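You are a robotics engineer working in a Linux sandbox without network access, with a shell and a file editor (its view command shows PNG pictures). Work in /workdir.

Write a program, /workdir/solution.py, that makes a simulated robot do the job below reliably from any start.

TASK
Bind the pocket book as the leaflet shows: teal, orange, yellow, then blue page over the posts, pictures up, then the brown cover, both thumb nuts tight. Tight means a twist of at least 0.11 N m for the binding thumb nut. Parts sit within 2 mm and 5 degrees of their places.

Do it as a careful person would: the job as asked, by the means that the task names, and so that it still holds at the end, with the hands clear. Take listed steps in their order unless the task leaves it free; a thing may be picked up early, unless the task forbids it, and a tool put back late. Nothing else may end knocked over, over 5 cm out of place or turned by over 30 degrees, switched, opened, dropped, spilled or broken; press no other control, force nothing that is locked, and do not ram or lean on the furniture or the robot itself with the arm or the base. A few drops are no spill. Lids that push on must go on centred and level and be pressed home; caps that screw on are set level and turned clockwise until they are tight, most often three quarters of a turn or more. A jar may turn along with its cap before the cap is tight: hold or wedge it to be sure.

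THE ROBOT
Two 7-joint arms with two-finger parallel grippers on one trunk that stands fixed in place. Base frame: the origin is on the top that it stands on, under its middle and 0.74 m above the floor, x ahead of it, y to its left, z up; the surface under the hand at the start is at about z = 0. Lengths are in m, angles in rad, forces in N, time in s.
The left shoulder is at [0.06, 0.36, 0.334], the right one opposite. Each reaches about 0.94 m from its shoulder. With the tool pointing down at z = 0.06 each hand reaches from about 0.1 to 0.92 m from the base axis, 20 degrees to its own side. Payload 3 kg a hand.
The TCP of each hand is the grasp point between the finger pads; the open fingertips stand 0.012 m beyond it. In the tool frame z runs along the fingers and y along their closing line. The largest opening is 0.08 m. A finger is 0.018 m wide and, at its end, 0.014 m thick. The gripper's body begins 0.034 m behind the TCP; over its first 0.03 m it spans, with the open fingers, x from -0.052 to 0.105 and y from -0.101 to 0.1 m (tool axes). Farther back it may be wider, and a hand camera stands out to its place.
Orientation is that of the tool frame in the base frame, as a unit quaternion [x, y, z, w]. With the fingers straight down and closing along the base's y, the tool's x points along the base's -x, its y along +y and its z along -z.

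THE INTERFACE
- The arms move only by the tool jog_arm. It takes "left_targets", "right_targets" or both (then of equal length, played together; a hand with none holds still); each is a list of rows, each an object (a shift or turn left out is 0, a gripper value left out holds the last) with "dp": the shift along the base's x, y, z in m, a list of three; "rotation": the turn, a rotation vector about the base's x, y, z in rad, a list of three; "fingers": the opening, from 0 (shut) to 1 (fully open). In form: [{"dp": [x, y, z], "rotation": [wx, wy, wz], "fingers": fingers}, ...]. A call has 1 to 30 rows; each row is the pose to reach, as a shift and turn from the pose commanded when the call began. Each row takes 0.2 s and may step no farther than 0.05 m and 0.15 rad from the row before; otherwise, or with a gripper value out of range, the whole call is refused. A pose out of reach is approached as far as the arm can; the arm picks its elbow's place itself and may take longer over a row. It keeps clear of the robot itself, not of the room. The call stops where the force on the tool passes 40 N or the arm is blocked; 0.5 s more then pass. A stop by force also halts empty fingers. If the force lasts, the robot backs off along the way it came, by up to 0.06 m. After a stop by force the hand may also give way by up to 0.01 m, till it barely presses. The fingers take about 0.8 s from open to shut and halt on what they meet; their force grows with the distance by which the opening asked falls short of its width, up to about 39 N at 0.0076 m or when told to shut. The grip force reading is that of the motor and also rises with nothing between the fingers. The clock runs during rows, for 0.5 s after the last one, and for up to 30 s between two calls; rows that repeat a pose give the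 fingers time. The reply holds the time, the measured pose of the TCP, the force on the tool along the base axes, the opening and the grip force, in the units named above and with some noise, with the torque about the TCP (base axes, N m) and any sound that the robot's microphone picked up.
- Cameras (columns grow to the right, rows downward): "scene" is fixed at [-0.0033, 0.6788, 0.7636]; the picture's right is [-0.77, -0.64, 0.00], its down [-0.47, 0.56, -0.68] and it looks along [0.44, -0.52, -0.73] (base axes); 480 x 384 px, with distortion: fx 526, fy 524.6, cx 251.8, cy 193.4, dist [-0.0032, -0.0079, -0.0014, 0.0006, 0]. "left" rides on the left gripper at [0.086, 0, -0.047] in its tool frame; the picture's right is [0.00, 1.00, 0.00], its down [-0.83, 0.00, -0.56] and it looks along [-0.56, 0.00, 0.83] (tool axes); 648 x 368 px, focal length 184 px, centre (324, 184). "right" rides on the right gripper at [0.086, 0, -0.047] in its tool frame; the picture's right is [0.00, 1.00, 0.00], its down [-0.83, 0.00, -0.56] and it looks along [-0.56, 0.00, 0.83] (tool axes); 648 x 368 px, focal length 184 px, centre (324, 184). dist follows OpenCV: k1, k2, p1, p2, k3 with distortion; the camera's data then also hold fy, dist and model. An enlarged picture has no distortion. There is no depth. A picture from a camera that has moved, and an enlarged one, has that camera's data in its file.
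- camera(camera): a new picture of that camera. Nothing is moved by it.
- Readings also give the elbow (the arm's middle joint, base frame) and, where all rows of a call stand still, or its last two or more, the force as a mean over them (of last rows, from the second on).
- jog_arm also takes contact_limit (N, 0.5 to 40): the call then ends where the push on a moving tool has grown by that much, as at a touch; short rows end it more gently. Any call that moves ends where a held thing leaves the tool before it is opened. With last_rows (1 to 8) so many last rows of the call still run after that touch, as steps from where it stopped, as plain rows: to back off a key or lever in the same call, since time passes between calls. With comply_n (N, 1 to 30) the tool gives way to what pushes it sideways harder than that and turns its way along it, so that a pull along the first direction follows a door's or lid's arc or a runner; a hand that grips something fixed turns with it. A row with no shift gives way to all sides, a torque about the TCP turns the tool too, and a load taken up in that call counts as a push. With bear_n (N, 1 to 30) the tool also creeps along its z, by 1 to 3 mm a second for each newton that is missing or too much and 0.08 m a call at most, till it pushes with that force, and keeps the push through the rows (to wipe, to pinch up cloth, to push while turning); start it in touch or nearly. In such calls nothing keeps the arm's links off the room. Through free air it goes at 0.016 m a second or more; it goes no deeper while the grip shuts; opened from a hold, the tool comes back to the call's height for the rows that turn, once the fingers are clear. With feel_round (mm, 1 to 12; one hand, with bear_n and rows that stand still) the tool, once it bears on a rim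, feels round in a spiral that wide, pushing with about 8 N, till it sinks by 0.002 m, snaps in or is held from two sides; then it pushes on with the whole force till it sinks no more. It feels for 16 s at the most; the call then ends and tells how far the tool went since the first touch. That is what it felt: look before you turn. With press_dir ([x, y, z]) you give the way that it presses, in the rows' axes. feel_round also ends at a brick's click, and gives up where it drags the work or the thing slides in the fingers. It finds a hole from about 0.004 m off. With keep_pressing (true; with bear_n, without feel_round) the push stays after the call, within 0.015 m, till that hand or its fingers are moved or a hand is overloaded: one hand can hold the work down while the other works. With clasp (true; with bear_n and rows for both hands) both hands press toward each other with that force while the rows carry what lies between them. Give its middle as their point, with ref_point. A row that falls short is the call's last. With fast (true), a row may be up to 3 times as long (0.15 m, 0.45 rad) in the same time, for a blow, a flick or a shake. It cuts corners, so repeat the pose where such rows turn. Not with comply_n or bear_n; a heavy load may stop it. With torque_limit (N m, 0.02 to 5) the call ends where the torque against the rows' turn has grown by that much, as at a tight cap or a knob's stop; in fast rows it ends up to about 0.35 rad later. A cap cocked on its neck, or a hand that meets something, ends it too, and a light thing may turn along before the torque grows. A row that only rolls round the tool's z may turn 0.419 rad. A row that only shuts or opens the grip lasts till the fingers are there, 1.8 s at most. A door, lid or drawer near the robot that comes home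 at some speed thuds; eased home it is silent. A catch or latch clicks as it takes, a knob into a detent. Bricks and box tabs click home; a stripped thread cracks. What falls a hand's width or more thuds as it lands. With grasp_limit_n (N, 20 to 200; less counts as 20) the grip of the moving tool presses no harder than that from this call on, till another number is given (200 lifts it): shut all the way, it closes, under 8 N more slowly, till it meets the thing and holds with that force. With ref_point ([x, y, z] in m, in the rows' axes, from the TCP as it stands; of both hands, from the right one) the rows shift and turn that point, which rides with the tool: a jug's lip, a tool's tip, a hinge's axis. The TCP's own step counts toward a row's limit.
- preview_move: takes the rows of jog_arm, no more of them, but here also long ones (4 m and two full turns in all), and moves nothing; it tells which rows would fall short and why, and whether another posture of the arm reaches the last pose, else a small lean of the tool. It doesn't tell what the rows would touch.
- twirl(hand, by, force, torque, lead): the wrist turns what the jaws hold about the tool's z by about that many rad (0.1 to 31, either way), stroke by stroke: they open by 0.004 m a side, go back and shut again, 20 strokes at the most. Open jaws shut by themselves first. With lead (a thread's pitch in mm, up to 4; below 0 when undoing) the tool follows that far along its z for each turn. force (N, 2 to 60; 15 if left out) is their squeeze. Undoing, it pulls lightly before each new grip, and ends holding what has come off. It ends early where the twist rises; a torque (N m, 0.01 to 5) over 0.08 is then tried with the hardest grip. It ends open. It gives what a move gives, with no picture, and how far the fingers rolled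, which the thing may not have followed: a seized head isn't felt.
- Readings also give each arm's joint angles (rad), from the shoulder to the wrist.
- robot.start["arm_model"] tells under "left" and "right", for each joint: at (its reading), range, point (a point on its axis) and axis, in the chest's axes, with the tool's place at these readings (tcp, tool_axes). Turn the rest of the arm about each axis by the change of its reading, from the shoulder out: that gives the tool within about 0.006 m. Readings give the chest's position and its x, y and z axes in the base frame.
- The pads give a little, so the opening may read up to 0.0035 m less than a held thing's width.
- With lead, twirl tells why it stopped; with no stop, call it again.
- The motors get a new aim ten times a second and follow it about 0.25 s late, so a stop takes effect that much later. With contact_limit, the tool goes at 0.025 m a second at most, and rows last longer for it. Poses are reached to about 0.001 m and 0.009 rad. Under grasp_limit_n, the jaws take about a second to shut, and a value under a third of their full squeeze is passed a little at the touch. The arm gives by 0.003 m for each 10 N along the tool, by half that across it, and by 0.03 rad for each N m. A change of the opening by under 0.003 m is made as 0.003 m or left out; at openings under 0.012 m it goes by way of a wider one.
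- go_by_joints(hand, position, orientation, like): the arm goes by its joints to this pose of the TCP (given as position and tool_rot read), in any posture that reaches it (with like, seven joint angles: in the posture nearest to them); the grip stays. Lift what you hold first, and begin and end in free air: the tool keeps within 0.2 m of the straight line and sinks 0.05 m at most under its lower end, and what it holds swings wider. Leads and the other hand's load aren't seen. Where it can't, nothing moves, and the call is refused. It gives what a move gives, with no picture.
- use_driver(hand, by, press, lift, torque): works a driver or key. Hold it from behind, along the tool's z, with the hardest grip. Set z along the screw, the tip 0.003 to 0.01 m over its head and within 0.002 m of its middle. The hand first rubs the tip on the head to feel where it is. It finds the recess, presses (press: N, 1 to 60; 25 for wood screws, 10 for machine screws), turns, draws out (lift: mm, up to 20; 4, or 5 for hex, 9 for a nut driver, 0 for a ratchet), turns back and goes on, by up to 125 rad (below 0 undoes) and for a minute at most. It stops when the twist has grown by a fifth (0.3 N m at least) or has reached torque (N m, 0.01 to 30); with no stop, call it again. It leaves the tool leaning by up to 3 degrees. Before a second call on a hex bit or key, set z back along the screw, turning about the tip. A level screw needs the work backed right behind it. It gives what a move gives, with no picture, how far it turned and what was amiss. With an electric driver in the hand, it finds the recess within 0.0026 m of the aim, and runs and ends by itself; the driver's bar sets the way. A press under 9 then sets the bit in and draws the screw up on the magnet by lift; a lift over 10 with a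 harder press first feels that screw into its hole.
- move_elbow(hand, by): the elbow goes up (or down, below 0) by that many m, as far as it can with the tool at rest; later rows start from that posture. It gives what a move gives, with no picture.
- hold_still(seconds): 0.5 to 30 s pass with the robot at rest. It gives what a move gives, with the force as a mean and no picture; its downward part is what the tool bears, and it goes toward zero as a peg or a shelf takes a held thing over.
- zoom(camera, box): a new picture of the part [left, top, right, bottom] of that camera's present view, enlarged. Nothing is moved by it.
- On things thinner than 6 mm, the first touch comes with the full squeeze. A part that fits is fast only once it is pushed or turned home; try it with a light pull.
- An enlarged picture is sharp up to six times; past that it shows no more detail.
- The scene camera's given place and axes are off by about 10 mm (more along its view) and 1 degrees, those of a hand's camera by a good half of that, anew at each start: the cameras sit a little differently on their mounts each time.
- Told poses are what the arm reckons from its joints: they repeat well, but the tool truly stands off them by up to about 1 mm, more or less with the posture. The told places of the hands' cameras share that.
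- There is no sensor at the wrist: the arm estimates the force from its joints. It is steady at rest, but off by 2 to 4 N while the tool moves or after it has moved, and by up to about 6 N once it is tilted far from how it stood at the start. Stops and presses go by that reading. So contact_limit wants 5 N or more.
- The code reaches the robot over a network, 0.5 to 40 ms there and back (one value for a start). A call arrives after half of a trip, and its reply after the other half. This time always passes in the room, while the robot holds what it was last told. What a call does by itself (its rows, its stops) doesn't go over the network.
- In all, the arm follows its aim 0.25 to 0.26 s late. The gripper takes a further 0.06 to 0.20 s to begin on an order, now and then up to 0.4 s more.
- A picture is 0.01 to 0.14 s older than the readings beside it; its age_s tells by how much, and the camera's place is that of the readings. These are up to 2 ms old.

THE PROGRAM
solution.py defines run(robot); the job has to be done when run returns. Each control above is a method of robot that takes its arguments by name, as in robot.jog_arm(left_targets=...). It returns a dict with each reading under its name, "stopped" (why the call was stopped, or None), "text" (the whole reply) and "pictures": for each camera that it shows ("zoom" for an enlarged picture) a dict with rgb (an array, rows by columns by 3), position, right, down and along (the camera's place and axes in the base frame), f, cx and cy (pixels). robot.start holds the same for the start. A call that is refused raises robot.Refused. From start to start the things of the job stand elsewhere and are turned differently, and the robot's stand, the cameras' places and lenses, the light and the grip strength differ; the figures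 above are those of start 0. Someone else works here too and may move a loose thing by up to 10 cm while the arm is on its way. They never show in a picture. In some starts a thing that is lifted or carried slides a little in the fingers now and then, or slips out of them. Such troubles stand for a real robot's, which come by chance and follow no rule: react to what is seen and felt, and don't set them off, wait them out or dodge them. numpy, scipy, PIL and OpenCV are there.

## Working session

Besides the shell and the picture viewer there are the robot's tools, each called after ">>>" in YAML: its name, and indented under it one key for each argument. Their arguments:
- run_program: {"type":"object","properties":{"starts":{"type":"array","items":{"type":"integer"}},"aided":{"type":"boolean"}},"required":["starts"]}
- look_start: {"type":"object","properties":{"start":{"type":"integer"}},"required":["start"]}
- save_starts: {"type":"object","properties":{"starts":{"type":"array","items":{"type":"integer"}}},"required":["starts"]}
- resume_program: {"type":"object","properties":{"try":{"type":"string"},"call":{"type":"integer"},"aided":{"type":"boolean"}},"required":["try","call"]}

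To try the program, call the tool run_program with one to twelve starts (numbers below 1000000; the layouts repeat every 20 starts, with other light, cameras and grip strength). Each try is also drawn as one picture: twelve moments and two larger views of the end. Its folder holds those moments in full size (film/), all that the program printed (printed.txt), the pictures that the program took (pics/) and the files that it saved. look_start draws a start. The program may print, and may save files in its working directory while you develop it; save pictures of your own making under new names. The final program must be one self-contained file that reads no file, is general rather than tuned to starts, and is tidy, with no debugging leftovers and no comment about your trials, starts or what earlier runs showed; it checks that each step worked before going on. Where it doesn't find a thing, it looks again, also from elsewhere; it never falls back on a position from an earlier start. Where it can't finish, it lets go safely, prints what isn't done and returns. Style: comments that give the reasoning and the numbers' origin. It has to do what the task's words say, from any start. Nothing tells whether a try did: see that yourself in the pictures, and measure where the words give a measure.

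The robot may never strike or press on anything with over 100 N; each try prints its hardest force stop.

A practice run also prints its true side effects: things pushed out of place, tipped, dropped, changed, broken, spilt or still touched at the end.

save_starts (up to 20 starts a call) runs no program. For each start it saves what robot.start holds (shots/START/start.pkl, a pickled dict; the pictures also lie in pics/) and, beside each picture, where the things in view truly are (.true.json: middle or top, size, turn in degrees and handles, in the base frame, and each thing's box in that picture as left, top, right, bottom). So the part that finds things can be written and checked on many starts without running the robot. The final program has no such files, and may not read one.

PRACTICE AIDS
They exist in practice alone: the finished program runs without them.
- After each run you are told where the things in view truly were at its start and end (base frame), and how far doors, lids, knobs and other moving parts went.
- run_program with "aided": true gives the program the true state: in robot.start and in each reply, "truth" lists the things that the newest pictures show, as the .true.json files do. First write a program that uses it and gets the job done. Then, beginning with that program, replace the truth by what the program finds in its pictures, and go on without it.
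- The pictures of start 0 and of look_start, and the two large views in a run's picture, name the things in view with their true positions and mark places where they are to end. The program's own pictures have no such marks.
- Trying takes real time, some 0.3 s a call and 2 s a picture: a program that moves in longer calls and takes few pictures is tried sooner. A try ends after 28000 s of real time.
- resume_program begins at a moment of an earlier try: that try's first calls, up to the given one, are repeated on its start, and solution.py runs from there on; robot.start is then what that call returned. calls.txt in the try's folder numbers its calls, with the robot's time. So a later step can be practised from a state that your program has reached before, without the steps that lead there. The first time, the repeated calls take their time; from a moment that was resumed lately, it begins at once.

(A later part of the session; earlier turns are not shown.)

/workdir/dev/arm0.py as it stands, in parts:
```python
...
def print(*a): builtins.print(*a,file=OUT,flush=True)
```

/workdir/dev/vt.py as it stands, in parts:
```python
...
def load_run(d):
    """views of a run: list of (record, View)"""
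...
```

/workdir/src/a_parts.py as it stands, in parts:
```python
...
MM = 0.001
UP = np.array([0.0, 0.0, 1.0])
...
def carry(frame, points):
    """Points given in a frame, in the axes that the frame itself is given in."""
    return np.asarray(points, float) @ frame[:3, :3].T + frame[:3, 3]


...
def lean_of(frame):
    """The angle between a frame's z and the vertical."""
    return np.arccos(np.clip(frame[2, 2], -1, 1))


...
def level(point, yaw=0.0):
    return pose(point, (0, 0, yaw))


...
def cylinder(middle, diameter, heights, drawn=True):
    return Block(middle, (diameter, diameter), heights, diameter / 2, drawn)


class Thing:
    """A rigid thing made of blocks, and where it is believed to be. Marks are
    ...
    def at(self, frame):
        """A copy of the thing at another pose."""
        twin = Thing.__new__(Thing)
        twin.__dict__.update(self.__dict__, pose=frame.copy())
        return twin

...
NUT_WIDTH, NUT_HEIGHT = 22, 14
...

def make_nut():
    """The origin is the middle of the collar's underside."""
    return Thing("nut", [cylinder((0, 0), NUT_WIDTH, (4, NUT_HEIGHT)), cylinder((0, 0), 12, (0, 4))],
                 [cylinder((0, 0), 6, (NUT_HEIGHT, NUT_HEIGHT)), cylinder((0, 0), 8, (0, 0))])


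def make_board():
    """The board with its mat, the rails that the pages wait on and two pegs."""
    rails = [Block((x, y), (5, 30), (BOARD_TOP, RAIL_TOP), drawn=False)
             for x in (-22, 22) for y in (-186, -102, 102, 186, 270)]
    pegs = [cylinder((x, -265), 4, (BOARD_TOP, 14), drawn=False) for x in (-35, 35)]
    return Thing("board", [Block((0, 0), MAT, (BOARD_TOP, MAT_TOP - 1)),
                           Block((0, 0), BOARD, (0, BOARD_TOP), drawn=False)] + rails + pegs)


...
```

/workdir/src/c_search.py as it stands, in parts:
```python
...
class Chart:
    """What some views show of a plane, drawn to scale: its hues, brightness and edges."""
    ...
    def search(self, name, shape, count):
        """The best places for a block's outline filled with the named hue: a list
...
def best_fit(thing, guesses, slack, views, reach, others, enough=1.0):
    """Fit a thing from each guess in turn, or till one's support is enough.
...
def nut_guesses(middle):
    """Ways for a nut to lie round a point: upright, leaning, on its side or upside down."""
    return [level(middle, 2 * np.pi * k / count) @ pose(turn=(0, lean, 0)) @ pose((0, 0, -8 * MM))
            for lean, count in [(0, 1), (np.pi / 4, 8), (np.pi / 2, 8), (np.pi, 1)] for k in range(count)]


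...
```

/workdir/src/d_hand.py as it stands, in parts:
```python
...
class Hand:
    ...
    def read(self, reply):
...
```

```bash
cd /workdir
cp -r src dev/src_v3; python3 - <<'E'
s=open('src/a_parts.py').read()
a=s.index('def make_nut():'); b=s.index('def make_board')
s=s[:a]+'''def make_nut():
    """The origin is the middle of the collar's underside. The rim's edges are chamfered;
    that matters, since a nut's distance in one picture goes by its size."""
    marks = [(21, NUT_HEIGHT), (6.1, NUT_HEIGHT), (8, 0)]   # the top face, and the hole's two mouths
    return Thing("nut", [cylinder((0, 0), 21.8, (4.4, 13.4)), cylinder((0, 0), 12, (0, 4.4))],
                 [cylinder((0, 0), diameter, (z, z)) for diameter, z in marks])


'''+s[b:]
open('src/a_parts.py','w').write(s)
E
cat > dev/t26.py <<'E'
exec(open('/workdir/dev/vt.py').read())
import re
old=Thing("nut",[cylinder((0,0),22,(4,14)),cylinder((0,0),12,(0,4))],[cylinder((0,0),6,(14,14)),cylinder((0,0),8,(0,0))])
for d,calls in [('runs/040_start41',(197,271,291,338)),('runs/040_start58',(214,476,545,573)),('runs/040_start24',None),('runs/040_start27',None)]:
    V=load_run(d)
    calls=calls or [int(l.split()[0]) for l in open(d+'/dbg.txt') if ' found ' in l and 'nut' in l]
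    for c in calls:
        k=[i for i,(r,v) in enumerate(V) if r['call']==c][0]; views=[V[k-1][1],V[k][1]]; r=V[k][0]
        T=[t for t in r['truth'] if 'nut' in t['name']]; e=V[k][1].frame; t=min(T,key=lambda t:np.linalg.norm(np.cross(np.array(t['centre'])-e[:3,3],e[:3,2])))
        c0=np.array(t['centre']); out=[]
        for m in (old,make_nut()):
            chart=Chart(views[:1],level(c0+2*MM*UP),(.08,.08),MM); mid=chart.search('nut',m.blocks[0],1)[0][1][:3,3]
            n=m.at(np.eye(4)); sc=best_fit(n,nut_guesses(mid),np.array([.008,.008,.008,.4,.4,.01]),views,3*MM,[],enough=.76)
            out+=['%.2f'%sc,(carry(n.pose,(0,0,.007))-c0)*1000,int(np.degrees(lean_of(n.pose))),'|']
        print(d[-2:],c,t['tilt'],*out)
E
time python3 dev/t26.py
```

```text
41 197 0 0.80 [ 0.07 -0.65 -0.75] 2 | 0.83 [-0.02 -0.56 -0.33] 2 |
41 271 50 0.79 [-0.01 -0.14 -0.15] 52 | 0.83 [-0.27 -0.13  0.07] 49 |
41 291 0 0.78 [-0.4  -0.76 -1.06] 0 | 0.84 [-0.46 -0.73 -0.53] 1 |
41 338 90 0.80 [-0.91 -0.35  0.06] 87 | 0.75 [-0.91  0.04  0.42] 85 |
58 214 0 0.79 [ 0.36  1.   -1.17] 2 | 0.85 [ 0.48  1.   -0.83] 0 |
58 476 150 0.69 [ 0.78 -1.06 -4.09] 32 | 0.74 [ 0.66 -0.88 -3.67] 29 |
58 545 150 0.61 [ 0.68  1.5  -1.89] 156 | 0.74 [ 0.58  1.72 -1.05] 150 |
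58 573 150 0.61 [ 0.44 -0.19 -3.83] 41 | 0.75 [ 0.33  1.64 -0.07] 150 |
24 167 0 0.76 [-1.22  0.06 -0.64] 1 | 0.84 [-1.36  0.03 -0.11] 0 |
24 195 0 0.77 [-0.67 -0.05 -0.53] 1 | 0.84 [-0.74 -0.11 -0.07] 0 |
24 269 0 0.74 [-0.77 -0.11 -0.99] 1 | 0.83 [-0.78 -0.11 -0.5 ] 1 |
27 209 0 0.79 [ 1.07  1.55 -1.1 ] 2 | 0.84 [ 1.13  1.47 -0.63] 0 |
27 295 0 0.78 [ 0.92  1.26 -1.02] 0 | 0.85 [ 0.98  1.37 -0.5 ] 1 |
real	0m20.793s
user	0m19.547s
sys	0m0.978s
```

```bash
cd /workdir; wc -l src/*.py dev/*.py
```

```text
   285 src/a_parts.py
   131 src/b_sight.py
   150 src/c_search.py
   232 src/d_hand.py
   358 src/e_bench.py
   655 src/f_job.py
    52 dev/arm0.py
     8 dev/build.py
    62 dev/coll.py
    24 dev/e10.py
    28 dev/e11.py
    33 dev/e12.py
    26 dev/e13.py
    27 dev/e14.py
    35 dev/e15.py
    21 dev/e16.py
    26 dev/e17.py
    25 dev/e18.py
    31 dev/e19.py
    22 dev/e20.py
    32 dev/e4.py
    32 dev/e5.py
    34 dev/e6.py
    40 dev/e7.py
    24 dev/e8.py
    31 dev/e9.py
    75 dev/hooks.py
    21 dev/kin.py
   206 dev/mock.py
    33 dev/plan.py
    32 dev/search.py
    33 dev/search2.py
    14 dev/sheet.py
    16 dev/t1.py
    13 dev/t10.py
    17 dev/t11.py
    14 dev/t12.py
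    13 dev/t13.py
    11 dev/t14.py
    18 dev/t15.py
     4 dev/t16.py
    23 dev/t17.py
    14 dev/t18.py
     7 dev/t19.py
    24 dev/t2.py
     4 dev/t20.py
     9 dev/t21.py
    30 dev/t22.py
    20 dev/t23.py
    20 dev/t24.py
     8 dev/t25.py
    15 dev/t26.py
    23 dev/t3.py
    16 dev/t4.py
    24 dev/t5.py
    15 dev/t6.py
     7 dev/t7.py
     8 dev/t8.py
    14 dev/t9.py
    70 dev/vt.py
    25 dev/x1.py
    32 dev/x2.py
    41 dev/x3.py
    37 dev/x4.py
    41 dev/x5.py
    27 dev/x6.py
    39 dev/x7.py
    48 dev/x8.py
    17 dev/x9.py
    21 dev/x_nuts.py
  3623 total
```

```bash
cd /workdir; cat src/a_parts.py
```

```text
from collections import namedtuple
from itertools import islice, product

import cv2
import numpy as np
from scipy import ndimage
from scipy.spatial.transform import Rotation

MM = 0.001
UP = np.array([0.0, 0.0, 1.0])


# ---------------------------------------------------------------- poses

def pose(shift=(0, 0, 0), turn=(0, 0, 0)):
    """A 4 x 4 pose from a shift and a rotation vector."""
    result = np.eye(4)
    result[:3, :3] = Rotation.from_rotvec(turn).as_matrix()
    result[:3, 3] = shift
    return result


def inverse(frame):
    return np.linalg.inv(frame)


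def carry(frame, points):
    """Points given in a frame, in the axes that the frame itself is given in."""
    return np.asarray(points, float) @ frame[:3, :3].T + frame[:3, 3]


def turn_of(frame):
    return Rotation.from_matrix(frame[:3, :3]).as_rotvec()


def yaw_of(frame):
    return np.arctan2(frame[1, 0] - frame[0, 1], frame[0, 0] + frame[1, 1])


def lean_of(frame):
    """The angle between a frame's z and the vertical."""
    return np.arccos(np.clip(frame[2, 2], -1, 1))


def wrap(angle):
    return (angle + np.pi) % (2 * np.pi) - np.pi


def unit(vectors):
    vectors = np.asarray(vectors, float)
    return vectors / np.maximum(np.linalg.norm(vectors, axis=-1, keepdims=True), 1e-12)


def raised(frame, height):
    return pose(height * UP) @ frame


def level(point, yaw=0.0):
    return pose(point, (0, 0, yaw))


def tool(point, yaw=0.0, tilt=0.0):
    """A tool pose: fingers down and closing along y, then the wrist leaned
    toward +x by tilt, then the whole turned about the vertical by yaw."""
    return level(point, yaw) @ pose(turn=(0, tilt, 0)) @ pose(turn=(0, np.pi, 0))


# ---------------------------------------------------------------- shapes

class Block:
    """An upright prism with rounded corners, given in mm. With the largest
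    corner radius it is a cylinder."""

    def __init__(self, middle, size, heights, radius=0.0, drawn=True):
        self.middle = np.array([*middle, sum(heights) / 2]) * MM
        self.half = np.array([*size, heights[1] - heights[0]]) * MM / 2
        self.radius = radius * MM
        self.round = 2 * radius >= max(size)
        self.drawn = drawn

    def gap(self, points):
        """The distance of points from the block, below 0 inside it."""
        out = np.abs(points - self.middle) - self.half
        corner = out[..., :2] + self.radius
        side = (np.linalg.norm(np.maximum(corner, 0), axis=-1)
                + np.minimum(corner.max(-1), 0) - self.radius)
        both = np.stack([side, out[..., 2]], -1)
        return np.linalg.norm(np.maximum(both, 0), axis=-1) + np.minimum(both.max(-1), 0)

    def hides(self, points, eye):
        """Which points lie behind the block as seen from the eye."""
        skin = 0.1 * MM   # so that a block doesn't hide its own outline
        way = eye - points
        way[np.abs(way) < 1e-9] = 1e-9
        ends = np.stack([(self.middle + s * (self.half - skin) - points) / way for s in (-1, 1)])
        enter, leave = np.maximum(ends.min(0).max(1), 0), np.minimum(ends.max(0).min(1), 1)
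        hidden = enter < leave
        if self.radius and hidden.any():
            along = np.linspace(enter[hidden], leave[hidden], 7)[..., None]
            hidden[hidden] = (self.gap(points[hidden] + along * way[hidden]) < -skin / 2).any(0)
        return hidden

    def rim(self):
        """Points round the block's side, from its middle, and their outward normals."""
        points, normals = [], []
        core = self.half[:2] - self.radius
        step = max(2 * MM, self.half.max() / 50)
        arc = (np.arange(10 if self.radius > 8 * MM else 4) + 0.5)
        for quarter, signs in enumerate([(1, 1), (-1, 1), (-1, -1), (1, -1)]):
            if self.radius > MM:
                angles = (quarter + arc / len(arc)) * np.pi / 2
                normals += list(np.stack([np.cos(angles), np.sin(angles)], 1))
                points += list(core * signs + self.radius * np.array(normals[-len(arc):]))
            axis, sign = quarter % 2, signs[0]
            count = int(2 * core[1 - axis] / step)
            for share in (np.arange(count) + 0.5) / max(count, 1):
                normals.append(np.eye(2)[axis] * sign)
                points.append(self.half[:2] * normals[-1]
                              + np.eye(2)[1 - axis] * core[1 - axis] * (2 * share - 1))
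        return np.pad(points, ((0, 0), (0, 1))), np.pad(normals, ((0, 0), (0, 1)))


def cylinder(middle, diameter, heights, drawn=True):
    return Block(middle, (diameter, diameter), heights, diameter / 2, drawn)


class Thing:
    """A rigid thing made of blocks, and where it is believed to be. Marks are
    flat outlines on its faces, such as the rims of holes."""

    def __init__(self, name, blocks, marks=()):
        self.name, self.blocks, self.pose = name, blocks, None
        points, tangents, drawn = [], [], []
        for block in [*blocks, *marks]:
            rim, normals = block.rim()
            if block in blocks:
                # Where one block adjoins another (a page and its tab) there is no edge.
                beyond = block.middle + rim + 0.3 * MM * normals
                free = np.all([b.gap(beyond) > 0 for b in blocks], 0)
                rim, normals = rim[free], normals[free]
            for height in {block.half[2], -block.half[2]}:
                points.append(block.middle + rim + height * UP)
                tangents.append(np.cross(UP, normals))
                drawn += [block.drawn] * len(rim)
        self.hull = np.concatenate(points)
        self.rims, self.tangents = self.hull[drawn], np.concatenate(tangents)[drawn]

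    @property
    def place(self):
        return self.pose[:3, 3]

    @property
    def points(self):
        return carry(self.pose, self.hull)

    def at(self, frame):
        """A copy of the thing at another pose."""
        twin = Thing.__new__(Thing)
        twin.__dict__.update(self.__dict__, pose=frame.copy())
        return twin

    def gap(self, points):
        local = carry(inverse(self.pose), points)
        return np.min([block.gap(local) for block in self.blocks], 0)

    def distance(self, other):
        """How near two things come to each other; below 0 where they overlap."""
        mine, theirs = self.points, other.points
        apart = max((mine.min(0) - theirs.max(0)).max(), (theirs.min(0) - mine.max(0)).max())
        return apart if apart > 0.04 else min(self.gap(theirs).min(), other.gap(mine).min())

    def hides(self, points, eye):
        back = inverse(self.pose)
        points, eye = carry(back, points), carry(back, eye)
        return np.any([block.hides(points, eye) for block in self.blocks], 0)

    def edges(self, eye):
        """Points on the thing's edges and their directions: the rims of its
        blocks, and the two lines along which a cylinder's side turns out of sight."""
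        points, tangents = [self.rims], [self.tangents]
        eye = carry(inverse(self.pose), eye)
        for block in self.blocks:
            away = (eye - block.middle)[:2]
            if block.round and block.drawn and np.linalg.norm(away) > 1.2 * block.radius:
                spread = np.arccos(block.radius / np.linalg.norm(away))
                heights = np.arange(MM / 2 - block.half[2], block.half[2], MM)[:, None]
                for angle in np.arctan2(away[1], away[0]) + np.array([-spread, spread]):
                    foot = block.radius * np.array([np.cos(angle), np.sin(angle), 0])
                    points.append(block.middle + foot + heights * UP)
                    tangents.append(np.tile(UP, (len(heights), 1)))
        return (carry(self.pose, np.concatenate(points)),
                np.concatenate(tangents) @ self.pose[:3, :3].T)


# ---------------------------------------------------------------- the kit
# Sizes in mm, measured in enlarged pictures of the parts. A flat part's origin
# is the middle of its underside, x runs along it and +y toward its holes.

SHEET = (120, 52)
POSTS = [(-38, 16), (38, 16)]
TABS = {"teal": -42, "orange": -14, "yellow": 14, "blue": 42}
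ORDER = ["teal", "orange", "yellow", "blue", "brown"]
THICKNESS = {"back": 4, "teal": 3, "orange": 3, "yellow": 3, "blue": 3, "brown": 4}
POST_TOP = 27.5
NUT_WIDTH, NUT_HEIGHT = 22, 14
BOARD_TOP, MAT_TOP, RAIL_TOP = 9, 19, 17
BOARD, MAT, LEAFLET_WIDTH = (200, 620), (150, 84), 420


def sheet_shape(name, floor=0):
    """The blocks and marks of a page or cover whose underside is at a height."""
    heights = (floor, floor + THICKNESS[name])
    blocks = [Block((0, 0), SHEET, heights, 4)]
    marks = [cylinder(post, 5.8, (z, z)) for post in POSTS for z in heights if name != "back"]
    if name in TABS:
        blocks.append(Block((TABS[name], -26), (24, 16), heights, 3))
    if name == "brown":
        # Both sides of the gold line that frames its picture.
        marks += [Block((0, -7.6), (108 + line, 29.3 + line), heights[1:] * 2, 2.5) for line in (-0.9, 0.9)]
    return blocks, marks


def make_sheet(name):
    return Thing(name, *sheet_shape(name))


def post_blocks(floor):
    """The posts above a height; each ends in a chamfer."""
    return [cylinder(post, *size) for post in POSTS
            for size in [(4.8, (floor, POST_TOP - 1.5)), (3.5, (POST_TOP - 1.5, POST_TOP))]]


def make_book(count):
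    """The back cover with its posts and so many layers on it."""
    blocks, floor = [], 0
    for name in ["back", *ORDER[:count]]:
        layer, marks = sheet_shape(name, floor)
        blocks, floor = layer + blocks, floor + THICKNESS[name]
    return Thing("book", blocks + post_blocks(floor), marks)


def stack_height(count):
    return sum(THICKNESS[name] for name in ["back", *ORDER[:count]])


def make_nut():
    """The origin is the middle of the collar's underside. The rim's edges are chamfered;
    that matters, since a nut's distance in one picture goes by its size."""
    marks = [(21, NUT_HEIGHT), (6.1, NUT_HEIGHT), (8, 0)]   # the top face, and the hole's two mouths
    return Thing("nut", [cylinder((0, 0), 21.8, (4.4, 13.4)), cylinder((0, 0), 12, (0, 4.4))],
                 [cylinder((0, 0), diameter, (z, z)) for diameter, z in marks])


def make_board():
    """The board with its mat, the rails that the pages wait on and two pegs."""
    rails = [Block((x, y), (5, 30), (BOARD_TOP, RAIL_TOP), drawn=False)
             for x in (-22, 22) for y in (-186, -102, 102, 186, 270)]
    pegs = [cylinder((x, -265), 4, (BOARD_TOP, 14), drawn=False) for x in (-35, 35)]
    return Thing("board", [Block((0, 0), MAT, (BOARD_TOP, MAT_TOP - 1)),
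                           Block((0, 0), BOARD, (0, BOARD_TOP), drawn=False)] + rails + pegs)


def make_leaflet(width):
    """The origin is the middle of its foot; x runs up its face, which leans back by 30 degrees."""
    return Thing("leaflet", [Block((155, 0), (310, width), (-100, 0))])


def make_fingers(opening):
    """The two fingers in the tool frame, at an opening in m."""
    half = opening / MM / 2
    return Thing("fingers", [Block((0, side * (half + thick / 2)), (wide, thick), reach)
                             for side in (-1, 1)
                             for wide, thick, reach in [(18, 14, (-4, 12)), (22, 25, (-34, -4))]])


def make_palm():
    """The rest of the hand in the tool frame: body, the box on its back,
    camera and boom, the flange with its knob, and the wrist."""
    return Thing("palm", [Block((0, 0), (60, 204), (-100, -34), 15),
                          Block((-26, 0), (52, 34), (-95, -40)),
                          Block((91, 0), (28, 28), (-68, -38)),
                          Block((55, 0), (60, 20), (-95, -60)),
                          cylinder((0, 0), 100, (-160, -100)),
                          Block((-36, 0), (72, 144), (-160, -100), 27),
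                          cylinder((0, 0), 150, (-280, -160))])
```

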